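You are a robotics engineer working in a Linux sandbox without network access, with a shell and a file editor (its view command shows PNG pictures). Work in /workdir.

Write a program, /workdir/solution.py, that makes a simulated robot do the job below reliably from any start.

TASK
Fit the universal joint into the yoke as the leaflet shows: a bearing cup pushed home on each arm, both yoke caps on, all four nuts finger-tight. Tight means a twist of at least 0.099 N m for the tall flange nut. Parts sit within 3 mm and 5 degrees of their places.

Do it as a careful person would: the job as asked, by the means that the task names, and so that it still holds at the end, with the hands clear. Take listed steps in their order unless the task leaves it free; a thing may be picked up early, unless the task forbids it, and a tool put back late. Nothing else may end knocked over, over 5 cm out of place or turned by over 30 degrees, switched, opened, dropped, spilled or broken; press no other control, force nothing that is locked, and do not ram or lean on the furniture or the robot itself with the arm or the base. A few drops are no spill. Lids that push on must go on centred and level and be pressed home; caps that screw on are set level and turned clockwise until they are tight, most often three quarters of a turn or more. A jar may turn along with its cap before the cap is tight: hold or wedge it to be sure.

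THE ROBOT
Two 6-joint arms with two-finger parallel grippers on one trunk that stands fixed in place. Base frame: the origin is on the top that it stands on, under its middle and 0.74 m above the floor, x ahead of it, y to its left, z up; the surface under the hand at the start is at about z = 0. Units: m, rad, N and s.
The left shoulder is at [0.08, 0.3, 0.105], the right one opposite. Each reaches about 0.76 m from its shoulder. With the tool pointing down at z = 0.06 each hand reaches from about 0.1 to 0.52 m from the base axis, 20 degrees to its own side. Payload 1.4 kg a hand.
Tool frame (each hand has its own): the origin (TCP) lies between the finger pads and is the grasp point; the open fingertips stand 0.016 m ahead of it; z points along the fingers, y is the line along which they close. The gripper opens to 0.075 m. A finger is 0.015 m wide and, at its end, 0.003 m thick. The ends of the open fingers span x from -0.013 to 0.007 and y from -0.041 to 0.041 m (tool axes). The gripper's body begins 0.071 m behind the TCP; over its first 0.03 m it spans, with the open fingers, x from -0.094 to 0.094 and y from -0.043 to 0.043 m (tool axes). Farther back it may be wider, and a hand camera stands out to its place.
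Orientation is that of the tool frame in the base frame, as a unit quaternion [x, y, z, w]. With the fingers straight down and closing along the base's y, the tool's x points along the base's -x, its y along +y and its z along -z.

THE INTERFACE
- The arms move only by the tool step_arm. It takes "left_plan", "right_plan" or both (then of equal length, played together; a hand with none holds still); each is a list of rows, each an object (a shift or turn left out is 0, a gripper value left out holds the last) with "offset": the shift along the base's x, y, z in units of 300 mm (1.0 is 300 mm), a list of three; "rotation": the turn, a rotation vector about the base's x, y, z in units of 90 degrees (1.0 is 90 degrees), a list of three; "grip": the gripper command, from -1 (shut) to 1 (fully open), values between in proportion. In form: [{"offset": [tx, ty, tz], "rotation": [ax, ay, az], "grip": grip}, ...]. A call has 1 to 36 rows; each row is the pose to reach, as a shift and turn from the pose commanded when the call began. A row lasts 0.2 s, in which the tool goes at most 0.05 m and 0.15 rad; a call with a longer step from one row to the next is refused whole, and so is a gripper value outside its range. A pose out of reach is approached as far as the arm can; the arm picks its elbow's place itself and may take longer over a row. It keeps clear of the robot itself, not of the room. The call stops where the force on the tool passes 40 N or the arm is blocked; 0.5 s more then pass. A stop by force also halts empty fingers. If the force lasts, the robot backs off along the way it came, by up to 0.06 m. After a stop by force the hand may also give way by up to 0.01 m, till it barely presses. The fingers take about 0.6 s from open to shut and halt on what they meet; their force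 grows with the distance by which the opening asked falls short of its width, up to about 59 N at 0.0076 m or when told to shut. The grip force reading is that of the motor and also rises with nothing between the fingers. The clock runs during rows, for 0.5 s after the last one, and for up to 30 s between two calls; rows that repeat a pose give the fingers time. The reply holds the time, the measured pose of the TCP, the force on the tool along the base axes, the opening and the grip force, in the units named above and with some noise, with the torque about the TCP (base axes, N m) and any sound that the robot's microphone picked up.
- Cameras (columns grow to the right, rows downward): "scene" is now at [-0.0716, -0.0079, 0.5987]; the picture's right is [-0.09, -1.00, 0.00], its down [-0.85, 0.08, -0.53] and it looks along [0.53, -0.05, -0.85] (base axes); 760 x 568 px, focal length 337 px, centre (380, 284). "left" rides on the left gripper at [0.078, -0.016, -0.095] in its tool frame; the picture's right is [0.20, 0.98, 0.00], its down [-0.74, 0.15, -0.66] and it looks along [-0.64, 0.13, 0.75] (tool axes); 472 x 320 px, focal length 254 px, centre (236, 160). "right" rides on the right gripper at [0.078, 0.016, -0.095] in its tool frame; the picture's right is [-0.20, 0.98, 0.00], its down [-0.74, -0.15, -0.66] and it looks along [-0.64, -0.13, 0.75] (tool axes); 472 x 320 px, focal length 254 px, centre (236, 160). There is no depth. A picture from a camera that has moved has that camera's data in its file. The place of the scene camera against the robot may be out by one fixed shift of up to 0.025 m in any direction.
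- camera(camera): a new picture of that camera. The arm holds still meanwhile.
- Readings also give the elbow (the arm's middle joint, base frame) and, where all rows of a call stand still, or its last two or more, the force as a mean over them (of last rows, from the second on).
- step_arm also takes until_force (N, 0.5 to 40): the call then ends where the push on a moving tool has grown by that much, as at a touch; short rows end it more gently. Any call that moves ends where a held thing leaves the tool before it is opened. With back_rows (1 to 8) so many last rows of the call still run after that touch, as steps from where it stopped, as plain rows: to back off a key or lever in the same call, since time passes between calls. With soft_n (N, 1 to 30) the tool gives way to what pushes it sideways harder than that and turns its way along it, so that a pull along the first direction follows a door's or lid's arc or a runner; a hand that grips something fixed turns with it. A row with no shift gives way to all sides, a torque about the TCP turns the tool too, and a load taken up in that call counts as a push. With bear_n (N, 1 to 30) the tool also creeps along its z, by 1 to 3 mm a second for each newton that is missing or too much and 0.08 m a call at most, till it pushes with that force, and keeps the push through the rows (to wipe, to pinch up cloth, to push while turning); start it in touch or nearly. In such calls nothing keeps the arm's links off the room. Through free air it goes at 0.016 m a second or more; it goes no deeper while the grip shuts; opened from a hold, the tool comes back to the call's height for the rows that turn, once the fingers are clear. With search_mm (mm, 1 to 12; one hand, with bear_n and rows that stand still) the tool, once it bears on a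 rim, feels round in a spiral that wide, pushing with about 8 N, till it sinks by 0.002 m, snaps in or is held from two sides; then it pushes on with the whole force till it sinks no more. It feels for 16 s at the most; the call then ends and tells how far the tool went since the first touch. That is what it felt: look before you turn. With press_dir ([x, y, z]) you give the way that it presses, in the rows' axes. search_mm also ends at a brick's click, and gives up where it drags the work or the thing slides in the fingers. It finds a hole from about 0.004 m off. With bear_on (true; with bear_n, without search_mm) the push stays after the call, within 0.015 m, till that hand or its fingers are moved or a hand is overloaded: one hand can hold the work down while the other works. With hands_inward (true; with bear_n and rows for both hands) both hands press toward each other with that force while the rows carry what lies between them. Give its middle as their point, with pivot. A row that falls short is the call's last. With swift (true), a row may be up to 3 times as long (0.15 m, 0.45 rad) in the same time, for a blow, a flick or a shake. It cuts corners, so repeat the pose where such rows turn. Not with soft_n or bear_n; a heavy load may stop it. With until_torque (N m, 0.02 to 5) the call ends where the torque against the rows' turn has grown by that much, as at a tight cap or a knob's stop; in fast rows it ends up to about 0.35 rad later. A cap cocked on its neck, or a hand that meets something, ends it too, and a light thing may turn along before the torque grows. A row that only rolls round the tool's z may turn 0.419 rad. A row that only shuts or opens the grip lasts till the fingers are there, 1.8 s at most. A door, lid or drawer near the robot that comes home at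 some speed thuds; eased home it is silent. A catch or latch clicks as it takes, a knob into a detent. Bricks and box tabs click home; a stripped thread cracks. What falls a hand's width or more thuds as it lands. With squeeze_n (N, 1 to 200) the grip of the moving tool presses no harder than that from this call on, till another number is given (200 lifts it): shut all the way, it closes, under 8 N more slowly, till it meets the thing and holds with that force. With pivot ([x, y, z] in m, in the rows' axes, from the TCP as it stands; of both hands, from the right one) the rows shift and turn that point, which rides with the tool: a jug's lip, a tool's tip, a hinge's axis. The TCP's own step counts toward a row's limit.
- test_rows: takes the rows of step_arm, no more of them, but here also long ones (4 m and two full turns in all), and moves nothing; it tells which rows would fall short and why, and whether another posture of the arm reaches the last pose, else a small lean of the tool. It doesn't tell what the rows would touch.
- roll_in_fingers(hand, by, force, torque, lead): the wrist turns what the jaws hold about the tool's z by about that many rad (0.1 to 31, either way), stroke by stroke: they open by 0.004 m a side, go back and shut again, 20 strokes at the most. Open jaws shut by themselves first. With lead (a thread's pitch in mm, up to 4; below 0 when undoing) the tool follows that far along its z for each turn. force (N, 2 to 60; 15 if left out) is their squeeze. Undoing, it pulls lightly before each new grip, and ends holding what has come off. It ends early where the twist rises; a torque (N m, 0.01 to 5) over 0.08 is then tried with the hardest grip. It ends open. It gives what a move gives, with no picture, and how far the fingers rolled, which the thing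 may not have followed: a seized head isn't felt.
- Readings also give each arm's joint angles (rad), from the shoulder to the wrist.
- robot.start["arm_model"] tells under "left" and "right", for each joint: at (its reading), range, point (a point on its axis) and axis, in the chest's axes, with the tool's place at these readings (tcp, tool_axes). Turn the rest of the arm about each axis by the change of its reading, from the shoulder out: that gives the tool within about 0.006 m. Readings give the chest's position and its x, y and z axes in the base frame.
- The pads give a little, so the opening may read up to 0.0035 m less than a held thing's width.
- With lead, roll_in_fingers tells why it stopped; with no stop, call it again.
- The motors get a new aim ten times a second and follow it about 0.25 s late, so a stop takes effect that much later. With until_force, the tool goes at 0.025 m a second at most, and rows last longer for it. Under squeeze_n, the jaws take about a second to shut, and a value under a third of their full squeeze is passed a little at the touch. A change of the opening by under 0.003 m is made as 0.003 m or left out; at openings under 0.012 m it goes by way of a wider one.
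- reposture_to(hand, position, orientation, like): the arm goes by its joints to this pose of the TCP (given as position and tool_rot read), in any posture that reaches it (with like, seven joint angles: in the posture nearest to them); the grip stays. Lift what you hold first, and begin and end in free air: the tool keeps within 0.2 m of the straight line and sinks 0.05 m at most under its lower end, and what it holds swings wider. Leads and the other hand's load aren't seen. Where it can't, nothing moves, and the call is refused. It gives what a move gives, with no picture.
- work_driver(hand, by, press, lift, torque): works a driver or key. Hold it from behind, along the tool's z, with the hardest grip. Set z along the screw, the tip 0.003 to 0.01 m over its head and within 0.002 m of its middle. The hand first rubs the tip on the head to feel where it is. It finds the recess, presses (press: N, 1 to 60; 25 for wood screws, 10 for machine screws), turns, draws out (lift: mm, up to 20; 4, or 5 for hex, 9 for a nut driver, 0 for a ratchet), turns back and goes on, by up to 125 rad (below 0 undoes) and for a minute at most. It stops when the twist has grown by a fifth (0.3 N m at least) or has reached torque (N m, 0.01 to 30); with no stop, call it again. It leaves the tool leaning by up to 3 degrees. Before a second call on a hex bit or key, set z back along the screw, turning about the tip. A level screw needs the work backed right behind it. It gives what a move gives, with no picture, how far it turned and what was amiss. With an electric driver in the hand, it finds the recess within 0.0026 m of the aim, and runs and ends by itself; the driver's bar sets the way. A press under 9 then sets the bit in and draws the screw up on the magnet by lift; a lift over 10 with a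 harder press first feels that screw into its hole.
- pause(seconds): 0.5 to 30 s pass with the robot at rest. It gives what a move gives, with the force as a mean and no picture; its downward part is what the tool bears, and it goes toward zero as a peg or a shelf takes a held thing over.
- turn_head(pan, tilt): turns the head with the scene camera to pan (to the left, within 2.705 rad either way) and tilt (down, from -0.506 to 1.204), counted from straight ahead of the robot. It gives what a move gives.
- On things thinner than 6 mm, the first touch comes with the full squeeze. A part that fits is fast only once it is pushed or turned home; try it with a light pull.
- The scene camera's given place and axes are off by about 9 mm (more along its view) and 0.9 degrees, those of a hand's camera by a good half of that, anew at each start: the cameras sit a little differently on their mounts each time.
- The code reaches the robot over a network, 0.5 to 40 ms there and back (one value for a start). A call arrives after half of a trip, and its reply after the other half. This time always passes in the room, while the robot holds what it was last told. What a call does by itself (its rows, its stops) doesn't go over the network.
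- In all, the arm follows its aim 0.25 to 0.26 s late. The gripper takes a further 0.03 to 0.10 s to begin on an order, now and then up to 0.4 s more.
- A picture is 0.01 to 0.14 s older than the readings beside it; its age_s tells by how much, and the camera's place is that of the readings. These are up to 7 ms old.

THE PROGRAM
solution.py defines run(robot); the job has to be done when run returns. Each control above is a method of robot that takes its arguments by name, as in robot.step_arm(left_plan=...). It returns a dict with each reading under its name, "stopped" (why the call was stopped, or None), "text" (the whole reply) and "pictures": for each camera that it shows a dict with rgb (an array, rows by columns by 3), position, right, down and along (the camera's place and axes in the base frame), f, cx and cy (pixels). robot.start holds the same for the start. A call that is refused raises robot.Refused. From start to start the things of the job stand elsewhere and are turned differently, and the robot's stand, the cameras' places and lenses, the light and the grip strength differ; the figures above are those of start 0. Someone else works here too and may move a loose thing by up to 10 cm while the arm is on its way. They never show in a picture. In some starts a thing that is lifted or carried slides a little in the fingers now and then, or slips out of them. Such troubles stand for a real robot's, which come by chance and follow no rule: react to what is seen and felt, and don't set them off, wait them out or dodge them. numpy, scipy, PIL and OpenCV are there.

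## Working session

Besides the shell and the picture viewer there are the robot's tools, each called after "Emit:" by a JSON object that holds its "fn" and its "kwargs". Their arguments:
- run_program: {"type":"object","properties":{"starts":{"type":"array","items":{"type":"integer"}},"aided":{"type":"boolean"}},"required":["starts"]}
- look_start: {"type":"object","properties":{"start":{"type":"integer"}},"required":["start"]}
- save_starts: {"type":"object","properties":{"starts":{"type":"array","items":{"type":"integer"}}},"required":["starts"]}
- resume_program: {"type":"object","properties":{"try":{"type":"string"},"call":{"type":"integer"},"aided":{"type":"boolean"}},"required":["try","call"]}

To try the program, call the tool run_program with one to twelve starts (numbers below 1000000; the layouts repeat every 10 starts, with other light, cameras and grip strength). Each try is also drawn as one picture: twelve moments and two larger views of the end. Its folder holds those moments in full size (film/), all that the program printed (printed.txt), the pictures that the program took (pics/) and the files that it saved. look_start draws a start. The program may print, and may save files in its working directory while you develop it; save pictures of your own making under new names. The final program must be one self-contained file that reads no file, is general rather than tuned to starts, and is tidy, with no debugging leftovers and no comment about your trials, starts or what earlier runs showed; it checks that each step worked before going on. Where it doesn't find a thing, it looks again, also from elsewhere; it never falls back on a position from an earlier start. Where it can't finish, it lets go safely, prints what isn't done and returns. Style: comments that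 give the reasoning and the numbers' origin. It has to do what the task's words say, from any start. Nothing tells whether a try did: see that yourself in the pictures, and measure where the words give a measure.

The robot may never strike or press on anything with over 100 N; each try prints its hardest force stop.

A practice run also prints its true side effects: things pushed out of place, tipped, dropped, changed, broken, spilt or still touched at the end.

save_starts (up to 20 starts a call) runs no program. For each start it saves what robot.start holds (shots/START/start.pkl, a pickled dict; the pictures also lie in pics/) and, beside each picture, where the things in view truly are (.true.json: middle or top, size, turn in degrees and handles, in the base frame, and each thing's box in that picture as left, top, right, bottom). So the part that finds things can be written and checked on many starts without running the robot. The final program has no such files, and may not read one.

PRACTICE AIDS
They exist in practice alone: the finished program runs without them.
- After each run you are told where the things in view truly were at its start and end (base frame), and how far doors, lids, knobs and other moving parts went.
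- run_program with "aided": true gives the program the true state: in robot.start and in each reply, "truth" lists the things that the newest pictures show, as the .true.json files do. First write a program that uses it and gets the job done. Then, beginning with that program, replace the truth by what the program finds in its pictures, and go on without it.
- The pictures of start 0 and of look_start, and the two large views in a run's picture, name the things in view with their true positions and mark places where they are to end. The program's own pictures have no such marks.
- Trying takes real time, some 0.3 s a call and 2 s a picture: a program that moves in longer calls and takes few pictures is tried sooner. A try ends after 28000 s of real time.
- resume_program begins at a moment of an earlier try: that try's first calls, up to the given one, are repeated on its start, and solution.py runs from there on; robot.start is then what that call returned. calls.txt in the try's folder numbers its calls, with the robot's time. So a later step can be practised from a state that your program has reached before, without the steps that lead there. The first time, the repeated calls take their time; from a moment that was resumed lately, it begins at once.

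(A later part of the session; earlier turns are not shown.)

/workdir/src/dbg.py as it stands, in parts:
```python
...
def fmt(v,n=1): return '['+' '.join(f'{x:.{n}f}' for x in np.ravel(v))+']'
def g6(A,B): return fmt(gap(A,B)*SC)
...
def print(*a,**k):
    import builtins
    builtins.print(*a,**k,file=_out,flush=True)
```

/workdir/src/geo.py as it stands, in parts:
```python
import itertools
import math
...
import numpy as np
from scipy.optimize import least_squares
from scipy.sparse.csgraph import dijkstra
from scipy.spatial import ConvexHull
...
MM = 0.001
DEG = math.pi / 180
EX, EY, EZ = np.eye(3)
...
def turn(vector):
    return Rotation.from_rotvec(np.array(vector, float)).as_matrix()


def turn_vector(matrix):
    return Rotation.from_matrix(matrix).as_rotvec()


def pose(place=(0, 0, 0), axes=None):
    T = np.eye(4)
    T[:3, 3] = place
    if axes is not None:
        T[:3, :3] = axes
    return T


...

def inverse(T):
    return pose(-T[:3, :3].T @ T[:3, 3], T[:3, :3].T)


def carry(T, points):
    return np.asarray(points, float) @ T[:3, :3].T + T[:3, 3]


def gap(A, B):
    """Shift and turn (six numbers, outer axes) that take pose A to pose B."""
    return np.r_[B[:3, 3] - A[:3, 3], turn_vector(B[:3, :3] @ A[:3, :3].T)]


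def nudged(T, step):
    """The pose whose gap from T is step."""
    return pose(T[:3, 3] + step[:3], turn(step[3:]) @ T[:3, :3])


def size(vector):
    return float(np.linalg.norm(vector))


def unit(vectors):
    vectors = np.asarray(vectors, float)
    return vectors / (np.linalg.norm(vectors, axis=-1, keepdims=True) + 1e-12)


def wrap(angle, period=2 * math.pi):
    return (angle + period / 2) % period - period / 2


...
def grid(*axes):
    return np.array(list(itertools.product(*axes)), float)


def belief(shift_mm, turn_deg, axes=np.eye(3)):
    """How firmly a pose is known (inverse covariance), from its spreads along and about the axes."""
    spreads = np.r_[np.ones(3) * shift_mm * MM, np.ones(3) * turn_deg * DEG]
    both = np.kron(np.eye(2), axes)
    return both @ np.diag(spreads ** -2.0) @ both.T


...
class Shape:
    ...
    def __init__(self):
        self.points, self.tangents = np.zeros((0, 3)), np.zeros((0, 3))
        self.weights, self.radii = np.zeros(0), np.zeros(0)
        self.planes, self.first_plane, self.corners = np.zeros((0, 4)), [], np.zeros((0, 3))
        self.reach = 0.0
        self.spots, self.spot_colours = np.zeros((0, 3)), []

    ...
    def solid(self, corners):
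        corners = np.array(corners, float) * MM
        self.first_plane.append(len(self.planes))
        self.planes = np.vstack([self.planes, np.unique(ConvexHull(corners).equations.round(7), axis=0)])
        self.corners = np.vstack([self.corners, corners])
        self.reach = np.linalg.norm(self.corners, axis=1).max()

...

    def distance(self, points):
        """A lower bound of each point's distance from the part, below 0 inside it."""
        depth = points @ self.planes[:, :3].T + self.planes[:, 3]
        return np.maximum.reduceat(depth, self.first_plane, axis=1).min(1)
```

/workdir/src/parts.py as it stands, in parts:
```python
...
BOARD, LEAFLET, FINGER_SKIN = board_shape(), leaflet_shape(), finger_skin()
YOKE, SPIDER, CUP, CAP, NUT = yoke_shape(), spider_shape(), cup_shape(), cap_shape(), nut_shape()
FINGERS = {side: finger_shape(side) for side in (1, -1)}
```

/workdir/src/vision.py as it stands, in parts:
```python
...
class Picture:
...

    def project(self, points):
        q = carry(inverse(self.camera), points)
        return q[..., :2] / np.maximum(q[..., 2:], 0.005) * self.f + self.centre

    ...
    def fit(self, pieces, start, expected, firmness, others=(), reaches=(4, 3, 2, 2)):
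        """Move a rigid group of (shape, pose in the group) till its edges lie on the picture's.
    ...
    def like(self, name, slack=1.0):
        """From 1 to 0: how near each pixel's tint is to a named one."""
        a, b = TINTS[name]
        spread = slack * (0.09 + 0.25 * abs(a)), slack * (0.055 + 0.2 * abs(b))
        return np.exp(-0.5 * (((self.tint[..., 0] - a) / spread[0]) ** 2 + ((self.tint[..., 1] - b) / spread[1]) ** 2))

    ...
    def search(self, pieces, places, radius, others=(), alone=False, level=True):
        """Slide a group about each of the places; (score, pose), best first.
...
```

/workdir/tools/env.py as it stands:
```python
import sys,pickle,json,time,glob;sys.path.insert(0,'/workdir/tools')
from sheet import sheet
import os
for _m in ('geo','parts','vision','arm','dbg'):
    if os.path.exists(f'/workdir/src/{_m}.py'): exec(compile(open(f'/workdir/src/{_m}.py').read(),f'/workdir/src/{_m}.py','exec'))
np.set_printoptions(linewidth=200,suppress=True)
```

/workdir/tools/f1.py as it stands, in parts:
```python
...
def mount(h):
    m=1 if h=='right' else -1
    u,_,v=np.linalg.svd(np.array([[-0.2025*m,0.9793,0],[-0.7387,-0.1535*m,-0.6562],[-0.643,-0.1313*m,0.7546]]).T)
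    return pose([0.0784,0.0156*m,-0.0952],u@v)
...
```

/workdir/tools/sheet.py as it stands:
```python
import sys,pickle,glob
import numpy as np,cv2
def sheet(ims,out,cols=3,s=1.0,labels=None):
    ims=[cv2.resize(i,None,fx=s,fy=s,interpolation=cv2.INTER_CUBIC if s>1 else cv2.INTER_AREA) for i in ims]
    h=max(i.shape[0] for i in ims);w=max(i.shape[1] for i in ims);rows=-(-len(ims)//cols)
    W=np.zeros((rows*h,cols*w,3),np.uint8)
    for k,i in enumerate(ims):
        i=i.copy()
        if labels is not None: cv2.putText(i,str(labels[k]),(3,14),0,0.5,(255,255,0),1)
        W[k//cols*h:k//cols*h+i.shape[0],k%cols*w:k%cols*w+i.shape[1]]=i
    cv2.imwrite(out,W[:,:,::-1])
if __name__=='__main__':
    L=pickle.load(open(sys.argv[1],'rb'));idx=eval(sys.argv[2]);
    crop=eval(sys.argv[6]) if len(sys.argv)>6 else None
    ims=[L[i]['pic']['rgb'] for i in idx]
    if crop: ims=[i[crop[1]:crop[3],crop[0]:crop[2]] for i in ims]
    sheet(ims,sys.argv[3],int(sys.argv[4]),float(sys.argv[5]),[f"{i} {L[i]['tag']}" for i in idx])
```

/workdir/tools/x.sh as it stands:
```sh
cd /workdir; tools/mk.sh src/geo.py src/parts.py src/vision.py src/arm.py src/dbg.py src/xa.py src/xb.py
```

View /workdir/v/a.png

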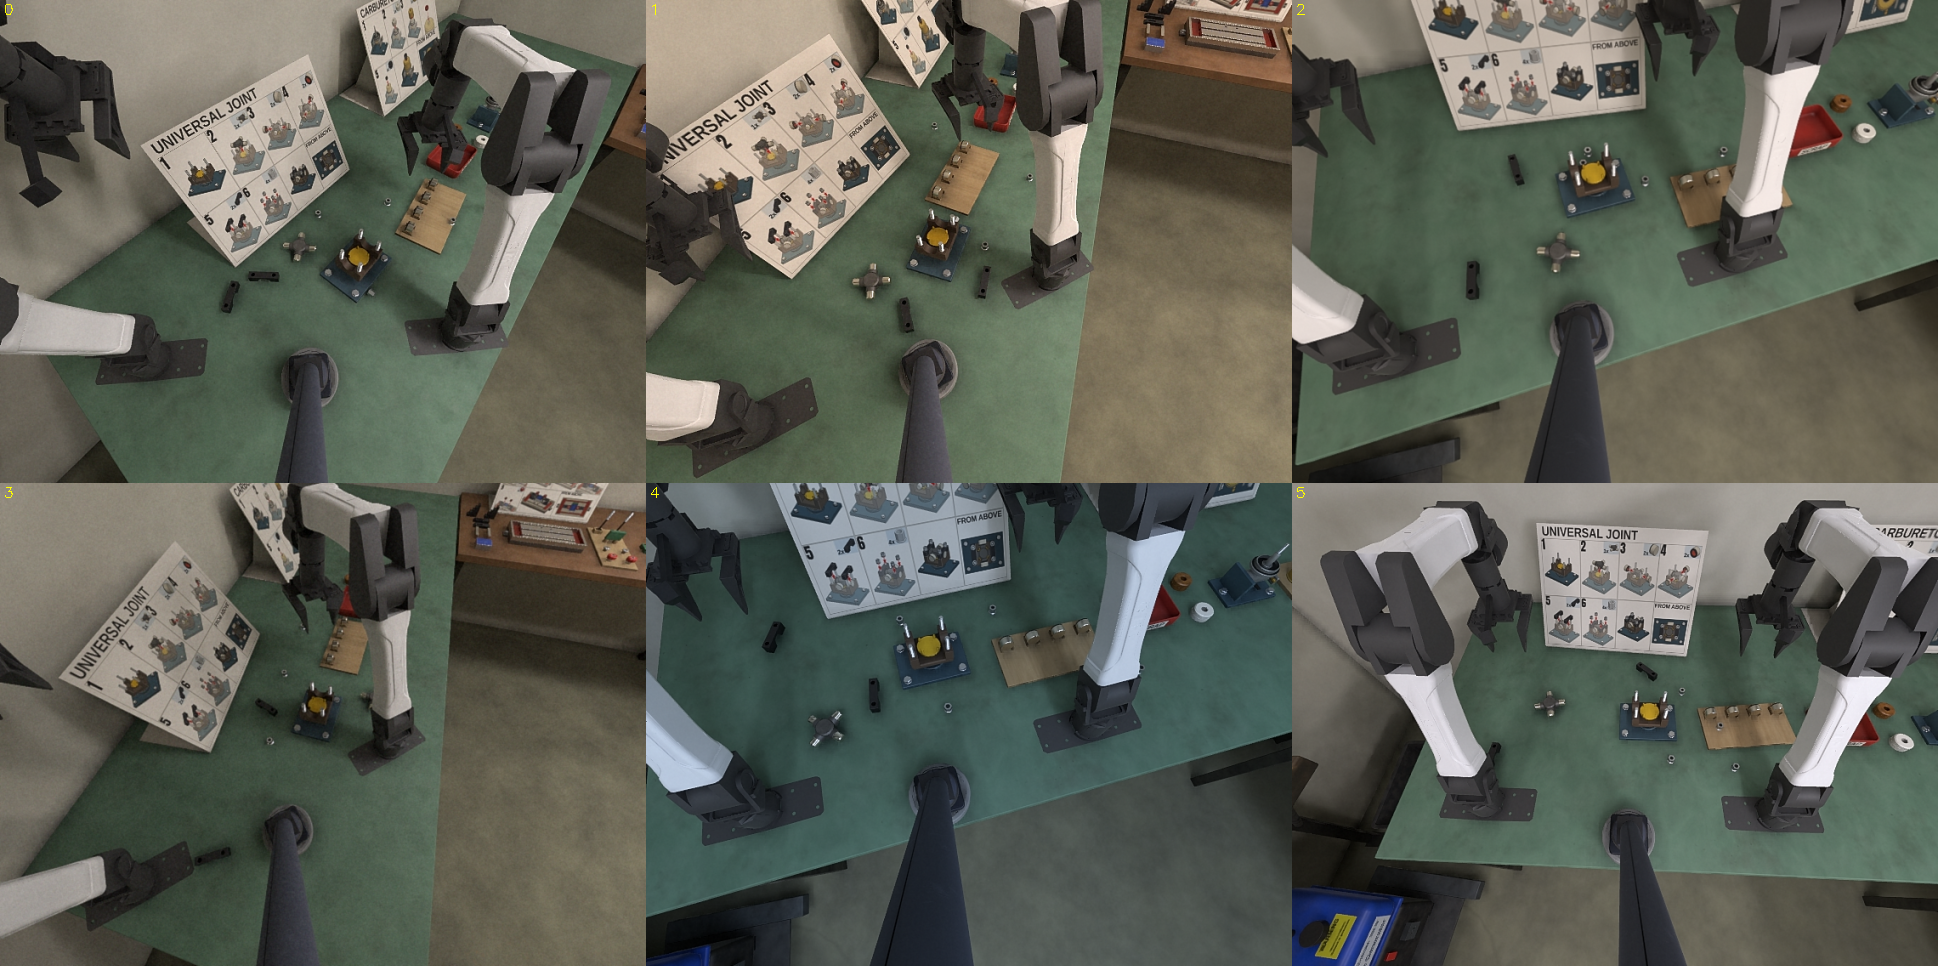

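View /workdir/v/b.png

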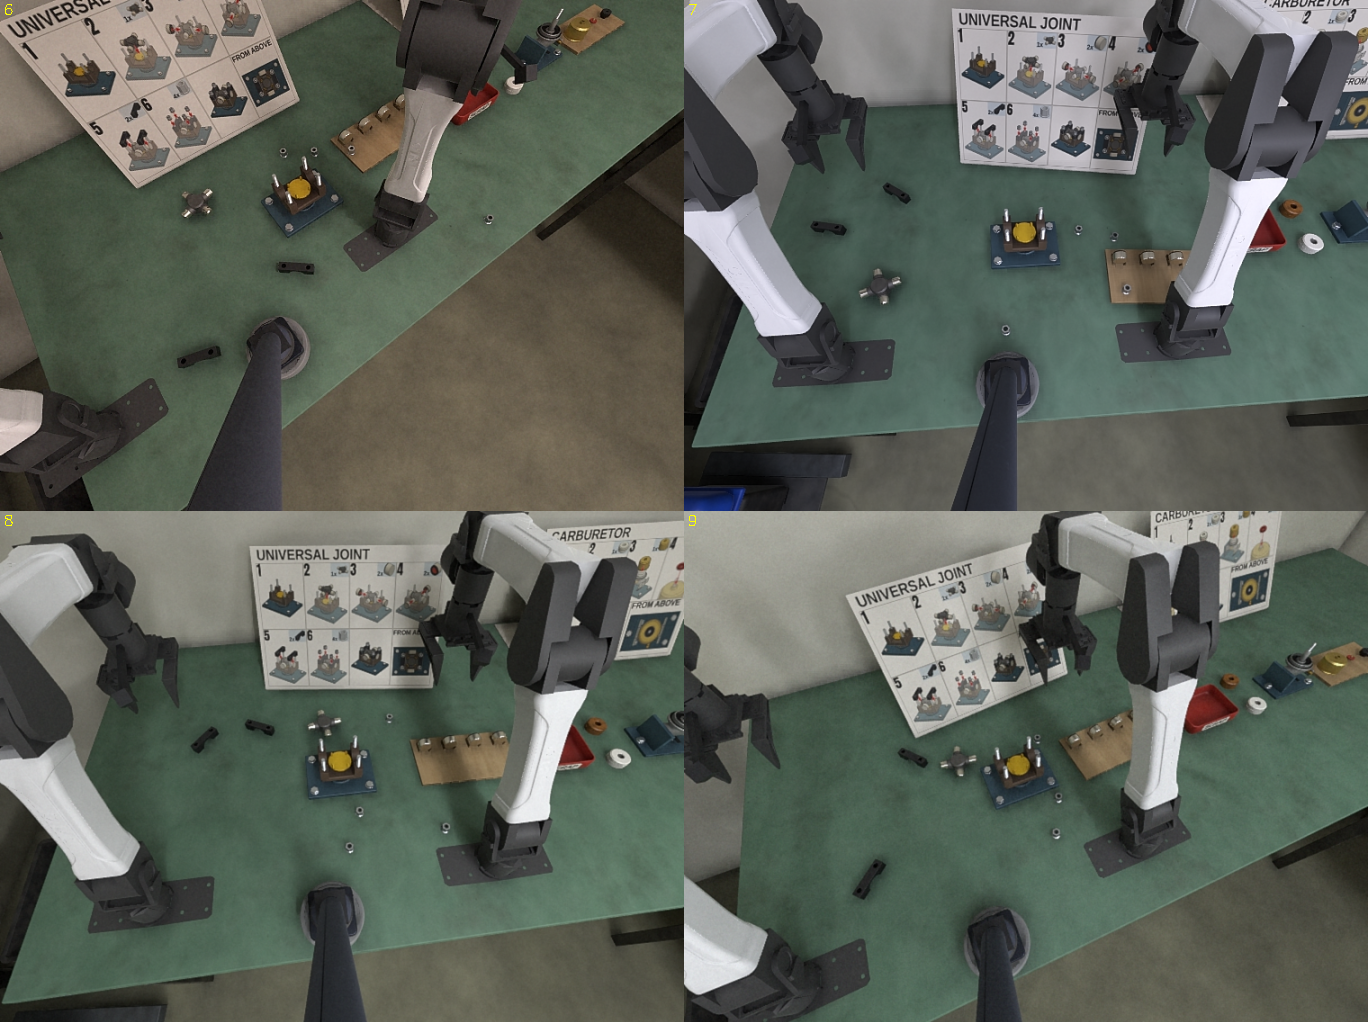

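```bash
cd /workdir && mkdir -p old && cp src/*.py old/ && python3 - <<'EOF'
import re
s=open('src/geo.py').read()
s=s.replace('''from scipy.optimize import least_squares
''','''from scipy import ndimage
from scipy.optimize import least_squares
''')
s=s.replace('''def inverse(T):''','''def lying_at(place, yaw):
    return pose(place, turn(yaw * EZ))


def inverse(T):''')
s=s.replace('''        self.planes, self.first_plane, self.corners = np.zeros((0, 4)), [], np.zeros((0, 3))
''','''        self.pieces = []        # the corners and the face planes of each
        self.planes, self.first_plane, self.corners = np.zeros((0, 4)), [], np.zeros((0, 3))
''')
s=s.replace('''        self.first_plane.append(len(self.planes))
        self.planes = np.vstack([self.planes, np.unique(ConvexHull(corners).equations.round(7), axis=0)])
        self.corners = np.vstack([self.corners, corners])
''','''        planes = np.unique(ConvexHull(corners).equations.round(7), axis=0)
        self.pieces.append((corners, planes))
        self.first_plane.append(len(self.planes))
        self.planes, self.corners = np.vstack([self.planes, planes]), np.vstack([self.corners, corners])
''')
i=s.index('    def distance(self, points):')
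s=s[:i]+'''    def distance(self, points):
        """A lower bound of each point's distance from the part, below 0 inside it."""
        points = np.ascontiguousarray(points.T, np.float32)
        nearest = np.full(points.shape[1], np.inf, np.float32)
        for corners, planes in self.pieces:
            low, high = (limit.astype(np.float32)[:, None] for limit in (corners.min(0), corners.max(0)))
            distance = np.sqrt((np.maximum(np.maximum(low - points, points - high), 0) ** 2).sum(0))
            close = np.flatnonzero(distance <= np.maximum(nearest, 0))       # only there do the faces matter
            faces = (planes[:, :3].astype(np.float32) @ points[:, close] + planes[:, 3:].astype(np.float32)).max(0)
            distance[close] = np.where(distance[close] > 0, np.maximum(distance[close], faces), faces)
            nearest = np.minimum(nearest, distance)
        return nearest
'''
open('src/geo.py','w').write(s)
EOF
cat > src/arm.py <<'EOF'


# ---------------------------------------------------------------- arms

MOVING = [0, 1, 3, 4, 5, 6]     # the third of the seven joints listed is a dummy
UPRIGHT = np.array([0, 0, 0, 0, math.pi / 2, 0])    # the joints' readings with the arm straight up
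LIMIT_BERTH = 0.05              # rad kept from a joint's end: the arm's aim lies about that far off
SPRINGS = np.array([350, 350, 350, 11, 13, 8.0])    # N m a joint gives per rad that it lags
OPENING = 0.075


class Trouble(Exception):
    """A step did not go as planned."""


def hanging(yaw, pitch=0.0):
    """Axes of a tool that points down, its camera looking toward yaw; pitch leans the fingers that way."""
    return turn(yaw * EZ) @ turn(-pitch * EY) @ np.diag([-1.0, 1, -1])


def finger_points(width):
    one = FINGER_SKIN + width / 2 * EY
    return np.vstack([one, one * [1, -1, 1]])


def chained(points, axes, angles):
    """How each link of a chain moves when its joints turn by these angles."""
    cross, angles = np.cross(np.eye(3), axes[:, None]), np.asarray(angles)[..., None, None]
    turns = np.eye(3) + np.sin(angles) * cross + (1 - np.cos(angles)) * (cross @ cross)
    moves = np.zeros(turns.shape[:-2] + (4, 4))
    moves[..., :3, :3], moves[..., 3, 3] = turns, 1
    moves[..., :3, 3] = points - (turns @ points[..., None])[..., 0]
    for k in range(1, len(axes)):
        moves[..., k, :, :] = moves[..., k - 1, :, :] @ moves[..., k, :, :]
    return moves


class Chain:
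    """An arm's geometry, from the robot's own description. All methods take many postures at once.

    Angles count from the upright arm. That lies in one plane, and its last two axes meet in the wrist.
    """

    AXES = np.array([EZ, EY, EY, EY, EX, EZ])

    def __init__(self, model, chest):
        points, axes = np.array(model["point"])[MOVING] + chest, unit(np.array(model["axis"])[MOVING])
        moves = chained(points, axes, UPRIGHT - np.array(model["at"])[MOVING])
        self.signs = np.sign(((moves[:, :3, :3] @ axes[..., None])[..., 0] * self.AXES).sum(1))
        self.limits = np.sort(self.angles(np.array(model["range"]).T), axis=0)
        self.base = points[0] * [1, 1, 0]
        self.points = (np.array([carry(*pair) for pair in zip(moves, points)]) - self.base) * [1, 0, 1]
        self.points[4:] = self.points[5, 0], 0, self.points[4, 2]
        self.tip = pose((carry(moves[5], np.add(model["tcp"], chest)) - self.base) * [1, 0, 1])

    def angles(self, readings):
        return (np.asarray(readings)[..., MOVING] - UPRIGHT) * self.signs

    def hinges(self, joints):
        """A point of each joint's axis, the axes, and the tool's pose."""
        moves = chained(self.points, self.AXES, joints)
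        moves[..., :3, 3] += self.base
        turns = moves[..., :3, :3]
        return ((turns @ self.points[..., None])[..., 0] + moves[..., :3, 3], (turns @ self.AXES[..., None])[..., 0],
                moves[..., 5, :, :] @ self.tip)

    def tool(self, joints):
        return self.hinges(joints)[2]

    def planar(self):
        """Shoulder, upper arm, forearm and wrist link as complex numbers z + ix: a pitch multiplies them."""
        flat = self.points[1:5, 2] + 1j * self.points[1:5, 0]
        return flat[0], np.diff(flat)

    def levers(self, joints):
        """The moment of a unit weight at the wrist about each joint."""
        outward = (self.planar()[1] * np.exp(1j * np.cumsum(joints[..., 1:4], axis=-1))).imag
        levers = np.zeros(joints.shape)
        levers[..., 1:4] = np.cumsum(outward[..., ::-1], axis=-1)[..., ::-1]
        return levers

    def solve(self, places):
        """Joints for these tool poses, with the elbow up; NaN where the arm is too short."""
        places = np.asarray(places)
        axes = places[..., :3, :3]
        wrist = places[..., :3, 3] + axes @ (self.points[5] - self.tip[:3, 3]) - self.base
        bearing = np.arctan2(wrist[..., 1], wrist[..., 0])
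        cos, sin = np.cos(bearing), np.sin(bearing)
        normal = cos[..., None] * axes[..., 1, :] - sin[..., None] * axes[..., 0, :]    # the plane's, in tool axes
        pitch = np.arctan2(cos * axes[..., 0, 2] + sin * axes[..., 1, 2], axes[..., 2, 2])
        root, (upper, fore, last) = self.planar()
        span = wrist[..., 2] + 1j * np.hypot(wrist[..., 0], wrist[..., 1]) - root - last * np.exp(1j * pitch)
        with np.errstate(invalid="ignore"):
            elbow = np.arccos((abs(span) ** 2 - abs(upper) ** 2 - abs(fore) ** 2) / (2 * abs(upper * fore)))
            elbow -= np.angle(fore / upper)
            shoulder = np.angle(span / (upper + fore * np.exp(1j * elbow)))
            return np.stack([bearing, shoulder, elbow, wrap(pitch - shoulder - elbow),
                             -np.arcsin(normal[..., 2]), np.arctan2(normal[..., 0], normal[..., 1])], -1)


class Link:
    """The robot, and its newest readings."""

    def __init__(self, robot):
        self.robot, self.now = robot, dict(robot.start)

    def do(self, control, **arguments):
        try:
            reply = getattr(self.robot, control)(**arguments)
        except self.robot.Refused as refusal:
            raise Trouble(f"{control} was refused: {refusal}") from None
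        self.now.update(reply)
        return reply


class Hand:
    """One arm with its gripper and camera. Poses in and out are true ones, not the motors' readings."""

    def __init__(self, link, side):
        self.link, self.side = link, side
        self.chain = Chain(link.now["arm_model"][side], np.array(link.now["chest position"]))
        self.told_base = self.chain.base
        self.errors = np.zeros(12)      # each joint's offset, and its sag for each metre of lever
        self.play = np.zeros(6)         # what the last sighting showed beyond that, in the joints
        self.calibrated = False
        self.bench_tint = None
        self.grip, self.aim = 1.0, self.motors
        self.home = self.motors         # where it stands at the start it is clear of everything
        picture = Picture(link.now["pictures"][side])
        self.told_mount = inverse(self.read) @ picture.told
        self.mount, self.mount_share = self.told_mount, 0.6
        self.find_fingers(picture)

    def reading(self, name):
        return self.link.now[f"{self.side}_{name}"]

    @property
    def width(self):
        return self.reading("grip_width")

    @property
    def read(self):
        return pose(self.reading("position") + self.chain.base - self.told_base,
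                    Rotation.from_quat(self.reading("tool_rot")).as_matrix())

    @property
    def motors(self):
        """The tool's pose is read more finely than the joints, so the joints are reckoned from it."""
        rough, fine = self.chain.angles(self.reading("joint angles")), self.chain.solve(self.read)
        return fine if np.abs(fine - rough).max() < 0.05 else rough

    def bend(self, joints, errors=None):
        errors = self.errors if errors is None else errors
        return errors[:6] + errors[6:12] * self.chain.levers(joints)

    def from_motors(self, motors):
        return motors + self.bend(motors) + self.play

    def to_motors(self, joints):
        return joints - self.play - self.bend(joints - self.errors[:6])

    @property
    def joints(self):
        return self.from_motors(self.motors)

    @property
    def place(self):
        return self.chain.tool(self.joints)

    def margin(self, joints):
        """How far the motors stay from their limits; far below 0 where there is no posture."""
        with np.errstate(invalid="ignore"):
            motors = self.to_motors(joints)
        room = np.minimum(motors - self.chain.limits[0], self.chain.limits[1] - motors).min(-1)
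        return np.nan_to_num(room, nan=-9.0)

    # ---- seeing

    def fingers(self):
        return [(FINGERS[side], pose(side * self.width / 2 * EY)) for side in (1, -1)]

    def find_fingers(self, picture):
        """The fingers are in every picture: where they show tells how the camera truly sits."""
        picture = picture.seen_from(self.told_mount)
        starts = [pose(self.told_mount[:3, 2] * depth * MM) for depth in range(-12, 13, 4)]
        for _, start in picture.search(self.fingers(), starts, 26, level=False)[:4]:
            match = picture.fit(self.fingers(), start, np.eye(4), belief(4, 0.3), reaches=(6, 4, 3, 2, 2))
            if match.share > self.mount_share:
                self.mount, self.mount_share = inverse(match.place) @ self.told_mount, match.share

    def look(self, mend_mount=False):
        picture = Picture(self.link.do("camera", camera=self.side)["pictures"][self.side], self.bench_tint)
        if mend_mount:
            self.find_fingers(picture)
        self.bench_tint = picture.bench_tint
        picture.motors, picture.tool = self.motors, self.place
        picture.camera = picture.tool @ self.mount
        picture.in_front = [(shape, inverse(self.mount) @ T) for shape, T in self.fingers()]
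        return picture

    def calibrate(self, target, sightings):
        """Fit the joints' errors and the base's place to sightings of a known pose.

        Each sighting is (motors, that pose in the camera's frame). Gives how far each is then off.
        """
        motors, seen = (np.array(column) for column in zip(*sightings))
        self.chain.base = self.told_base
        # Offsets of a few degrees, sag of about one, a camera known to a millimetre, and the
        # scene camera's error, which all places on the bench have in common.
        spreads = np.r_[np.full(12, 3 * DEG), np.full(3, 0.7 * MM), np.full(3, 0.3 * DEG), 0.015, 0.015]

        def misses(scaled):
            x = scaled * spreads
            places = self.chain.tool(motors + self.bend(motors, x)) @ nudged(self.mount, x[12:18]) @ seen
            shifts = places[:, :3, 3] + np.r_[x[18:], 0] - target[:3, 3]
            turns = turn_vector(places[:, :3, :3] @ target[:3, :3].T)
            return np.r_[shifts.ravel() / (0.6 * MM), turns.ravel() / (0.3 * DEG), scaled]

        fitted = least_squares(misses, np.zeros(20), loss="soft_l1", f_scale=2)
        x = fitted.x * spreads
        self.errors, self.play, self.chain.base = x[:12], np.zeros(6), self.told_base + np.r_[x[18:], 0]
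        return np.linalg.norm(fitted.fun[:3 * len(motors)].reshape(-1, 3), axis=1) * 0.6 * MM

    def correct(self, picture, true, seen):
        """A fixed thing at its true pose showed as if at another: the hand is off by the difference."""
        shift = true @ inverse(seen)
        picture.tool, picture.camera = shift @ picture.tool, shift @ picture.camera
        joints = self.chain.solve(picture.tool)
        if np.isfinite(joints).all():
            self.play = joints - picture.motors - self.bend(picture.motors)

    # ---- its own room

    def body(self, width):
        """The gripper, the wrist and the camera as balls in the tool's frame: x, y, z, radius."""
        camera, stalk = self.mount[:3, 3] - 0.009 * self.mount[:3, 2], np.array([-0.014, 0, -0.125])
        groups = [(grid((-82, -44, -4), (-31, 0, 31), [-70]) * MM, 14),
                  (grid((-62, -30, -2), np.array([-1, 1]) * (width / 2 / MM + 14), [-60]) * MM, 13),
                  (grid([-44], [0], (-100, -135, -170, -205)) * MM, 36),
                  (np.linspace(stalk, camera, 4)[1:3], 11), ([camera], 20)]
        return np.vstack([np.c_[points, np.full(len(points), radius * MM)] for points, radius in groups])

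    def balls(self, joints, width=OPENING):
        """For each posture the centres of the hand's balls, then 4 of the forearm, then 4 of the upper arm; and radii."""
        points, _, tools = self.chain.hinges(np.reshape(joints, (-1, 6)))
        body = self.body(width)
        links = [points[:, k] + share * (points[:, k + 1] - points[:, k]) for k in (2, 1) for share in (0.4, 0.6, 0.8, 1)]
        return np.concatenate([carry_each(tools, body[:, :3]), np.stack(links, 1)], 1), np.r_[body[:, 3], np.full(8, 0.045)]

    # ---- moving

    def aimed(self, pressing=True):
        return self.from_motors(self.aim) if pressing else self.joints

    def run(self, path, width=None, pressing=False, **options):
        """Send rows through these postures; gives why the move ended early, or None.

        Rows count from the arm's own aim, which lies a little off where it stands. In free air that
        lag is kept, so each move takes out the miss of the one before. While pressing it must not
        add up, so then the rows count from the posture that was last aimed at.
        """
        if width is not None:
            self.grip = float(np.clip(2 * width / OPENING - 1, -1, 1))
        stations = [self.aim if pressing else self.motors]
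        for motors in self.to_motors(np.array(path)):       # a row may go 0.05 m and 0.15 rad at most
            step = gap(*self.chain.tool([stations[-1], motors]))
            count = 1 + int(max(size(step[:3]) / 0.044, size(step[3:]) / 0.14))
            stations += list(np.linspace(stations[-1], motors, count + 1)[1:])
        for first in range(0, len(stations) - 1, 36):
            here, *places = self.chain.tool(stations[first:first + 37])
            rows = [{"offset": (step[:3] / 0.3).tolist(), "rotation": (step[3:] / (math.pi / 2)).tolist(),
                     "grip": self.grip} for step in (gap(here, there).round(7) for there in places)]
            reply = self.link.do("step_arm", **{self.side + "_plan": rows}, **options)
            ending = reply["stopped"] or ("out of reach" if "out of reach" in reply["text"] else None)
            if ending:
                self.aim = self.motors
                return ending
        self.aim = stations[-1]
        return None

    def glide(self, *places, pace=0.012, rest=2, pressing=False, **options):
        """Go on straight lines through the poses, so far in a row, and rest for some rows."""
        poses, last = [], self.chain.tool(self.aimed(pressing))
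        for place in places:
            step = gap(last, place)
            count = max(1, math.ceil(size(step[:3]) / pace), math.ceil(size(step[3:]) / 0.135))
            poses += [nudged(last, step * (k + 1) / count) for k in range(count)]
            last = place
        path = self.chain.solve(poses)
        if self.margin(path).min() < -0.02:
            raise Trouble("a straight move is out of reach")
        return self.run(list(path) + [path[-1]] * rest, pressing=pressing, **options)

    def open_to(self, width, **options):
        return self.run([self.aimed()] * 2, width, pressing=True, **options)

    def press(self, force, point):
        """Aim beyond where the joints stand by just what their springs need for this force."""
        points, axes, _ = self.chain.hinges(self.joints)
        aim = self.joints + np.cross(axes, point - points) @ force / SPRINGS
        return self.run(list(np.linspace(self.aimed(), aim, 5)[1:]) + [aim] * 2, pressing=True)
EOF
python3 - <<'EOF'
s=open('/workdir/src/geo.py').read()
s=s.replace('''def gap(A, B):''','''def carry_each(poses, points):
    return np.asarray(points, float) @ poses[..., :3, :3].swapaxes(-1, -2) + poses[..., None, :3, 3]


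def gap(A, B):''')
open('/workdir/src/geo.py','w').write(s)
s=open('/workdir/src/vision.py').read()
s=s.replace('''    def project(self, points):''','''    def seen_from(self, camera):
        """The same picture, with nothing known to be in front, as if taken from another pose."""
        other = copy.copy(self)
        other.camera, other.in_front = camera, []
        return other

    def project(self, points):''')
open('/workdir/src/vision.py','w').write(s)
s=open('/workdir/src/geo.py').read()
s=s.replace('import itertools','import copy\nimport itertools')
open('/workdir/src/geo.py','w').write(s)
EOF
cat > tools/t8.py <<'EOF'
exec(open('/workdir/tools/env.py').read())
import builtins; print=builtins.print
class R: Refused=KeyError
for n in (9,0,6,13,21):
  st=pickle.load(open(f'shots/{n}/start.pkl','rb')); r=R(); r.start=st; L=Link(r)
  for side in ('right','left'):
    t=time.time();h=Hand(L,side);c=h.chain
    rough=c.angles(h.reading('joint angles'))
    print(n,side,fmt((h.motors-rough)/DEG,2),g6(c.tool(h.motors),h.read),g6(h.told_mount,h.mount),round(h.mount_share,2),round(time.time()-t,2))
print(c.points*1e3,c.tip,c.limits,c.signs)
q=np.random.default_rng(0).uniform(c.limits[0],c.limits[1],(100000,6));T=c.tool(q)
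t=time.time();q2=c.solve(T);m=h.margin(q2);print(time.time()-t,(np.abs(q2-q).max(1)<1e-6).mean(),np.nanmax(np.abs(c.tool(q2)-T)))
p,a,_=c.hinges(q[:3]);print((np.cross(p[...,5:,:]-p,-EZ)*a).sum(-1),c.levers(q[:3]))
pts=np.random.default_rng(0).uniform(-.12,.12,(200000,3))+[0,0,.1]
t=time.time();d=YOKE.distance(pts);print(time.time()-t)
EOF
python3 tools/t8.py
```

```text
9 right [-0.10 0.00 -0.04 0.02 -0.07 0.01] [-0.0 0.0 -0.0 -0.0 0.0 -0.0] [-2.6 -0.9 -0.1 0.2 0.4 -0.1] 0.94 0.22
9 left [0.00 -0.04 0.05 -0.10 0.07 -0.00] [0.0 -0.0 -0.0 -0.0 -0.0 0.0] [-8.1 -0.6 2.2 0.4 0.1 -0.2] 0.96 0.21
0 right [-0.03 -0.01 0.10 -0.06 -0.07 0.03] [-0.0 -0.0 0.0 -0.0 0.0 -0.0] [3.4 -3.4 0.9 -0.2 -0.5 -0.0] 0.97 0.2
0 left [-0.02 0.03 -0.01 -0.05 -0.01 -0.02] [0.0 0.0 -0.0 -0.0 -0.0 -0.0] [2.8 -4.5 1.1 -0.5 0.1 0.4] 0.97 0.19
6 right [0.06 0.01 -0.07 0.05 0.00 0.06] [-0.0 0.0 -0.0 0.0 0.0 -0.0] [4.7 2.4 -10.6 -0.1 -0.0 -0.2] 0.96 0.2
6 left [0.04 -0.03 -0.03 0.09 0.07 -0.02] [-0.0 -0.0 0.0 0.0 0.0 0.0] [-1.3 2.1 -4.4 -0.1 0.0 0.2] 0.98 0.2
13 right [-0.04 0.02 -0.07 0.08 -0.07 -0.04] [0.0 0.0 -0.0 -0.0 -0.0 -0.0] [-3.0 -5.2 2.1 -0.1 0.2 -0.1] 0.95 0.21
13 left [-0.01 -0.06 -0.03 -0.00 0.06 -0.02] [-0.0 0.0 0.0 0.0 0.0 0.0] [6.7 -1.6 -8.1 -0.1 -0.6 0.3] 0.96 0.2
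21 right [0.02 -0.06 -0.02 0.05 -0.07 0.02] [-0.0 0.0 -0.0 -0.0 0.0 0.0] [-6.4 2.4 -1.3 -0.4 -0.1 0.0] 0.93 0.22
21 left [-0.06 0.01 -0.06 0.11 -0.05 -0.00] [-0.0 0.0 0.0 0.0 0.0 0.0] [-5.3 1.0 4.5 -0.4 -0.3 -0.2] 0.95 0.21
[[  0.           0.          64.1       ]
 [ 20.00397778  -0.         105.        ]
 [ 20.0006423   -0.         369.04425501]
 [-39.9153467   -0.         614.06409142]
 [-39.88426093   0.         688.06794096]
 [-39.88426093   0.         688.06794096]] [[ 1.          0.          0.          0.00412482]
 [ 0.          1.          0.         -0.        ]
 [ 0.          0.          1.          0.85433226]
 [ 0.          0.          0.          1.        ]] [[-3.01942    -1.53589     0.03491    -1.53589    -1.53589367 -2.05949   ]
 [ 2.58309     2.05949     3.05433     1.53589     1.53588633  2.05949   ]] [-1.  1.  1.  1. -1. -1.]
0.07194876670837402 0.73604 7.015221736850208e-15
[[ 0.         -0.36386755 -0.22228967 -0.07021951  0.          0.        ]
 [ 0.          0.31934964  0.08561878 -0.06056146 -0.          0.        ]
 [ 0.         -0.13470777  0.12614458 -0.01273783  0.          0.        ]] [[ 0.         -0.36386755 -0.22228967 -0.07021951  0.          0.        ]
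 [ 0.          0.31934964  0.08561878 -0.06056146  0.          0.        ]
 [ 0.         -0.13470777  0.12614458 -0.01273783  0.          0.        ]]
0.18209266662597656
```

```bash
cd /workdir && cat > tools/t9.py <<'EOF'
exec(open('/workdir/tools/env.py').read())
import builtins; print=builtins.print
ims=[]
for n in eval(sys.argv[1]):
  st=pickle.load(open(f'shots/{n}/start.pkl','rb')); pic=Picture(st['pictures'][sys.argv[2]])
  t=pic.tint
  v=np.dstack([np.clip((t[...,0]+0.6)/1.5,0,1),np.clip((t[...,1]+0.4)/0.6,0,1),np.clip(pic.light/2,0,1)])*255
  g=np.dstack([pic.like('wood'),pic.like('green'),pic.like('blue')])*np.clip(pic.light/0.3,0,1)[...,None]*255
  c=eval(sys.argv[3])
  ims+=[x[c[1]:c[3],c[0]:c[2]].astype(np.uint8) for x in (st['pictures'][sys.argv[2]]['rgb'],g)]
sheet(ims,'v/a.png',int(sys.argv[4]),float(sys.argv[5]))
EOF
python3 tools/t9.py '(0,14,25,37,12,38)' scene '(200,130,640,370)' 4 1.1
```

```text
(no output)
```

View /workdir/v/a.png

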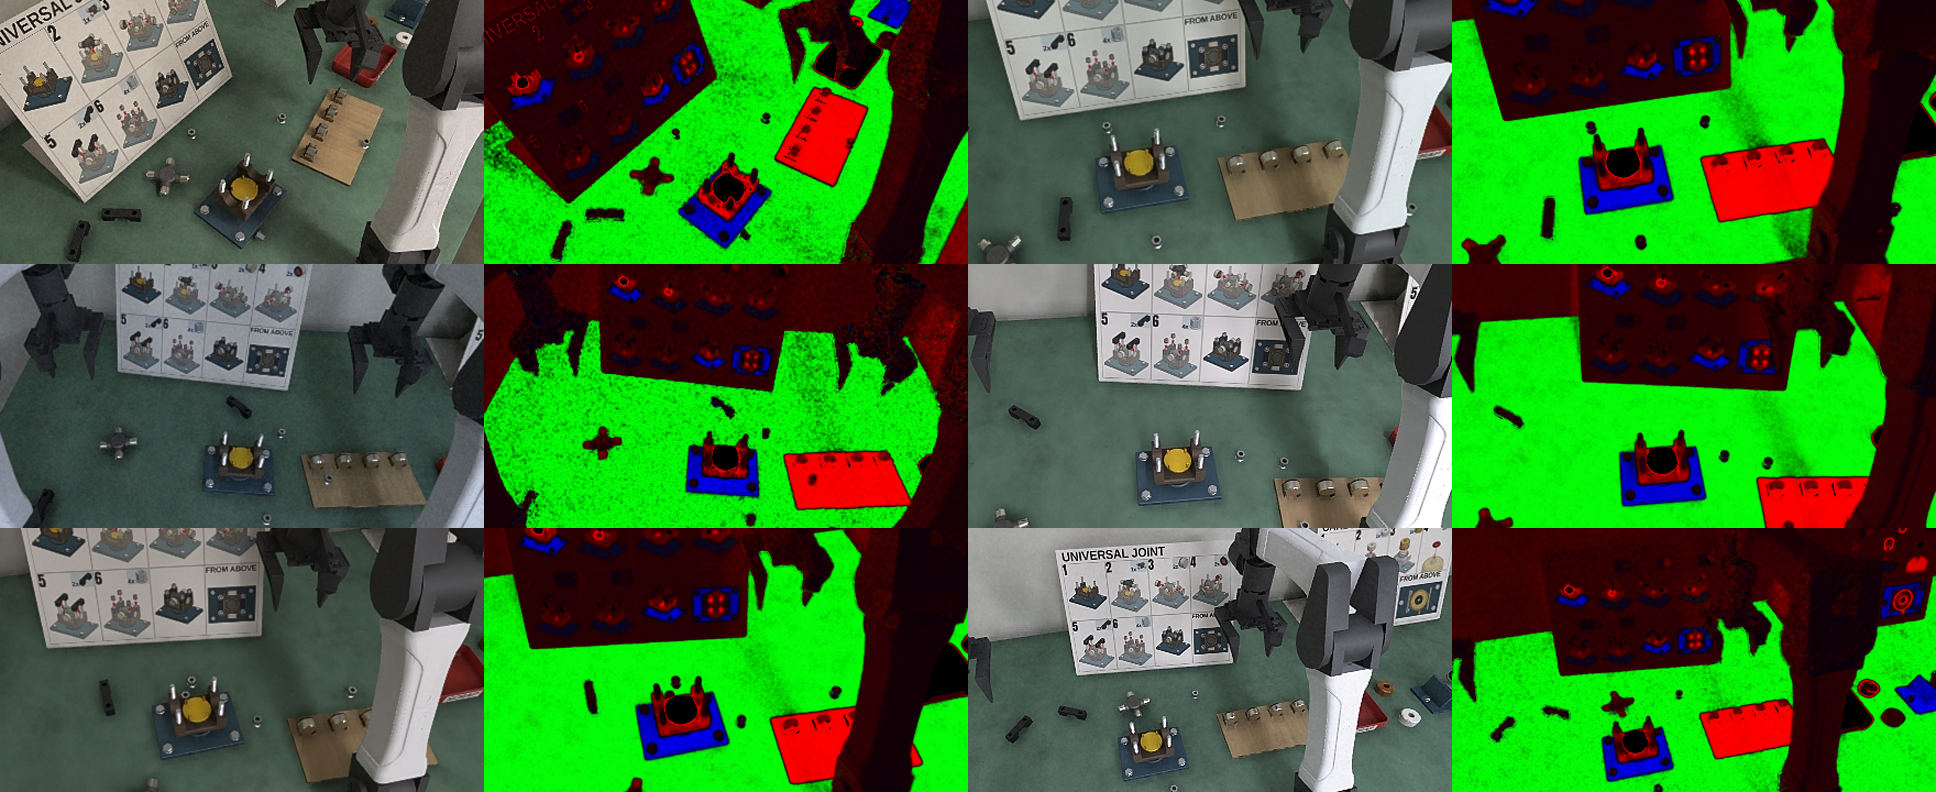

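```bash
cd /workdir && ls runs; ls runs/029_start9/pics | head -30; ls runs/019_start9/pics | head; cat runs/029_start9/pics/*right.json | head -30
```

```text
002_start1
003_start7
004_start7
005_start17
006_start17
008_start27
009_start9
010_start9
011_start9
012_start9
013_start9
014_start9
015_start9
016_start9
017_start9
018_start9
019_start9
020_start9
021_start9
022_start9
023_start9
024_start9
025_start9
026_start9
027_start9
028_start9
029_start9
016_right.json
016_right.png
019_right.json
019_right.png
021_right.json
021_right.png
023_right.json
023_right.png
025_right.json
025_right.png
029_right.json
029_right.png
038_right.json
038_right.png
040_right.json
040_right.png
043_right.json
043_right.png
000_left.json
000_left.png
000_right.json
000_right.png
000_scene.json
000_scene.png
002_right.json
002_right.png
005_right.json
005_right.png
{"position": [0.329, -0.2296, 0.2247], "right": [-0.8704, -0.485, 0.0849], "down": [-0.2791, 0.628, 0.7265], "along": [-0.4057, 0.6086, -0.6818], "f": 254.3, "cx": 236.0, "cy": 160.0, "age_s": 0.043}{"position": [0.2263, -0.2848, 0.1633], "right": [0.1077, 0.9935, 0.0371], "down": [0.6757, -0.1005, 0.7303], "along": [0.7293, -0.0535, -0.6822], "f": 254.3, "cx": 236.0, "cy": 160.0, "age_s": 0.042}{"position": [0.2252, -0.2848, 0.1357], "right": [0.1028, 0.994, 0.0382], "down": [0.6726, -0.0978, 0.7336], "along": [0.7328, -0.0497, -0.6785], "f": 254.3, "cx": 236.0, "cy": 160.0, "age_s": 0.03}{"position": [0.2254, -0.2832, 0.1205], "right": [0.1078, 0.9937, 0.0328], "down": [0.6752, -0.0974, 0.7311], "along": [0.7297, -0.0566, -0.6814], "f": 254.3, "cx": 236.0, "cy": 160.0, "age_s": 0.029}{"position": [0.226, -0.2814, 0.1197], "right": [0.1212, 0.992, 0.0341], "down": [0.6768, -0.1078, 0.7284], "along": [0.7262, -0.0652, -0.6844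], "f": 254.3, "cx": 236.0, "cy": 160.0, "age_s": 0.019}{"position": [0.2277, -0.2815, 0.1488], "right": [0.1256, 0.9915, 0.0333], "down": [0.6762, -0.1102, 0.7284], "along": [0.7259, -0.0689, -0.6843], "f": 254.3, "cx": 236.0, "cy": 160.0, "age_s": 0.043}{"position": [0.1239, 0.0231, 0.1323], "right": [0.6146, 0.7886, -0.0227], "down": [0.4957, -0.3637, 0.7886], "along": [0.6136, -0.4959, -0.6144], "f": 254.3, "cx": 236.0, "cy": 160.0, "age_s": 0.024}{"position": [0.1239, 0.0232, 0.1325], "right": [0.6146, 0.7886, -0.022], "down": [0.4955, -0.3642, 0.7885], "along": [0.6138, -0.4955, -0.6145], "f": 254.3, "cx": 236.0, "cy": 160.0, "age_s": 0.042}{"position": [0.124, 0.0232, 0.1327], "right": [0.6146, 0.7886, -0.0215], "down": [0.4953, -0.3645, 0.7885], "along": [0.614, -0.4953, -0.6146], "f": 254.3, "cx": 236.0, "cy": 160.0, "age_s": 0.028}
```

```bash
cd /workdir && cat > tools/t10.py <<'EOF'
exec(open('/workdir/tools/env.py').read())
import builtins; print=builtins.print
def load(f):
    d=json.load(open(f[:-4]+'.json'));d['rgb']=cv2.imread(f)[:,:,::-1].copy();return d
fs=['runs/029_start9/pics/016_right.png','runs/029_start9/pics/019_right.png','runs/029_start9/pics/038_right.png']+sorted(glob.glob('runs/019_start9/pics/0[01]*right.png'))[1:6]+sorted(glob.glob('runs/025_start9/pics/*right.png'))[0:4]
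ims=[]
for f in fs:
  d=load(f);pic=Picture(d)
  g=np.dstack([pic.like('wood'),pic.like('green'),pic.like('blue')])*np.clip(pic.light/0.3,0,1)[...,None]*255
  ims+=[d['rgb'],g.astype(np.uint8)]
sheet(ims,'v/a.png',4,0.95)
EOF
python3 tools/t10.py
```

```text
(no output)
```

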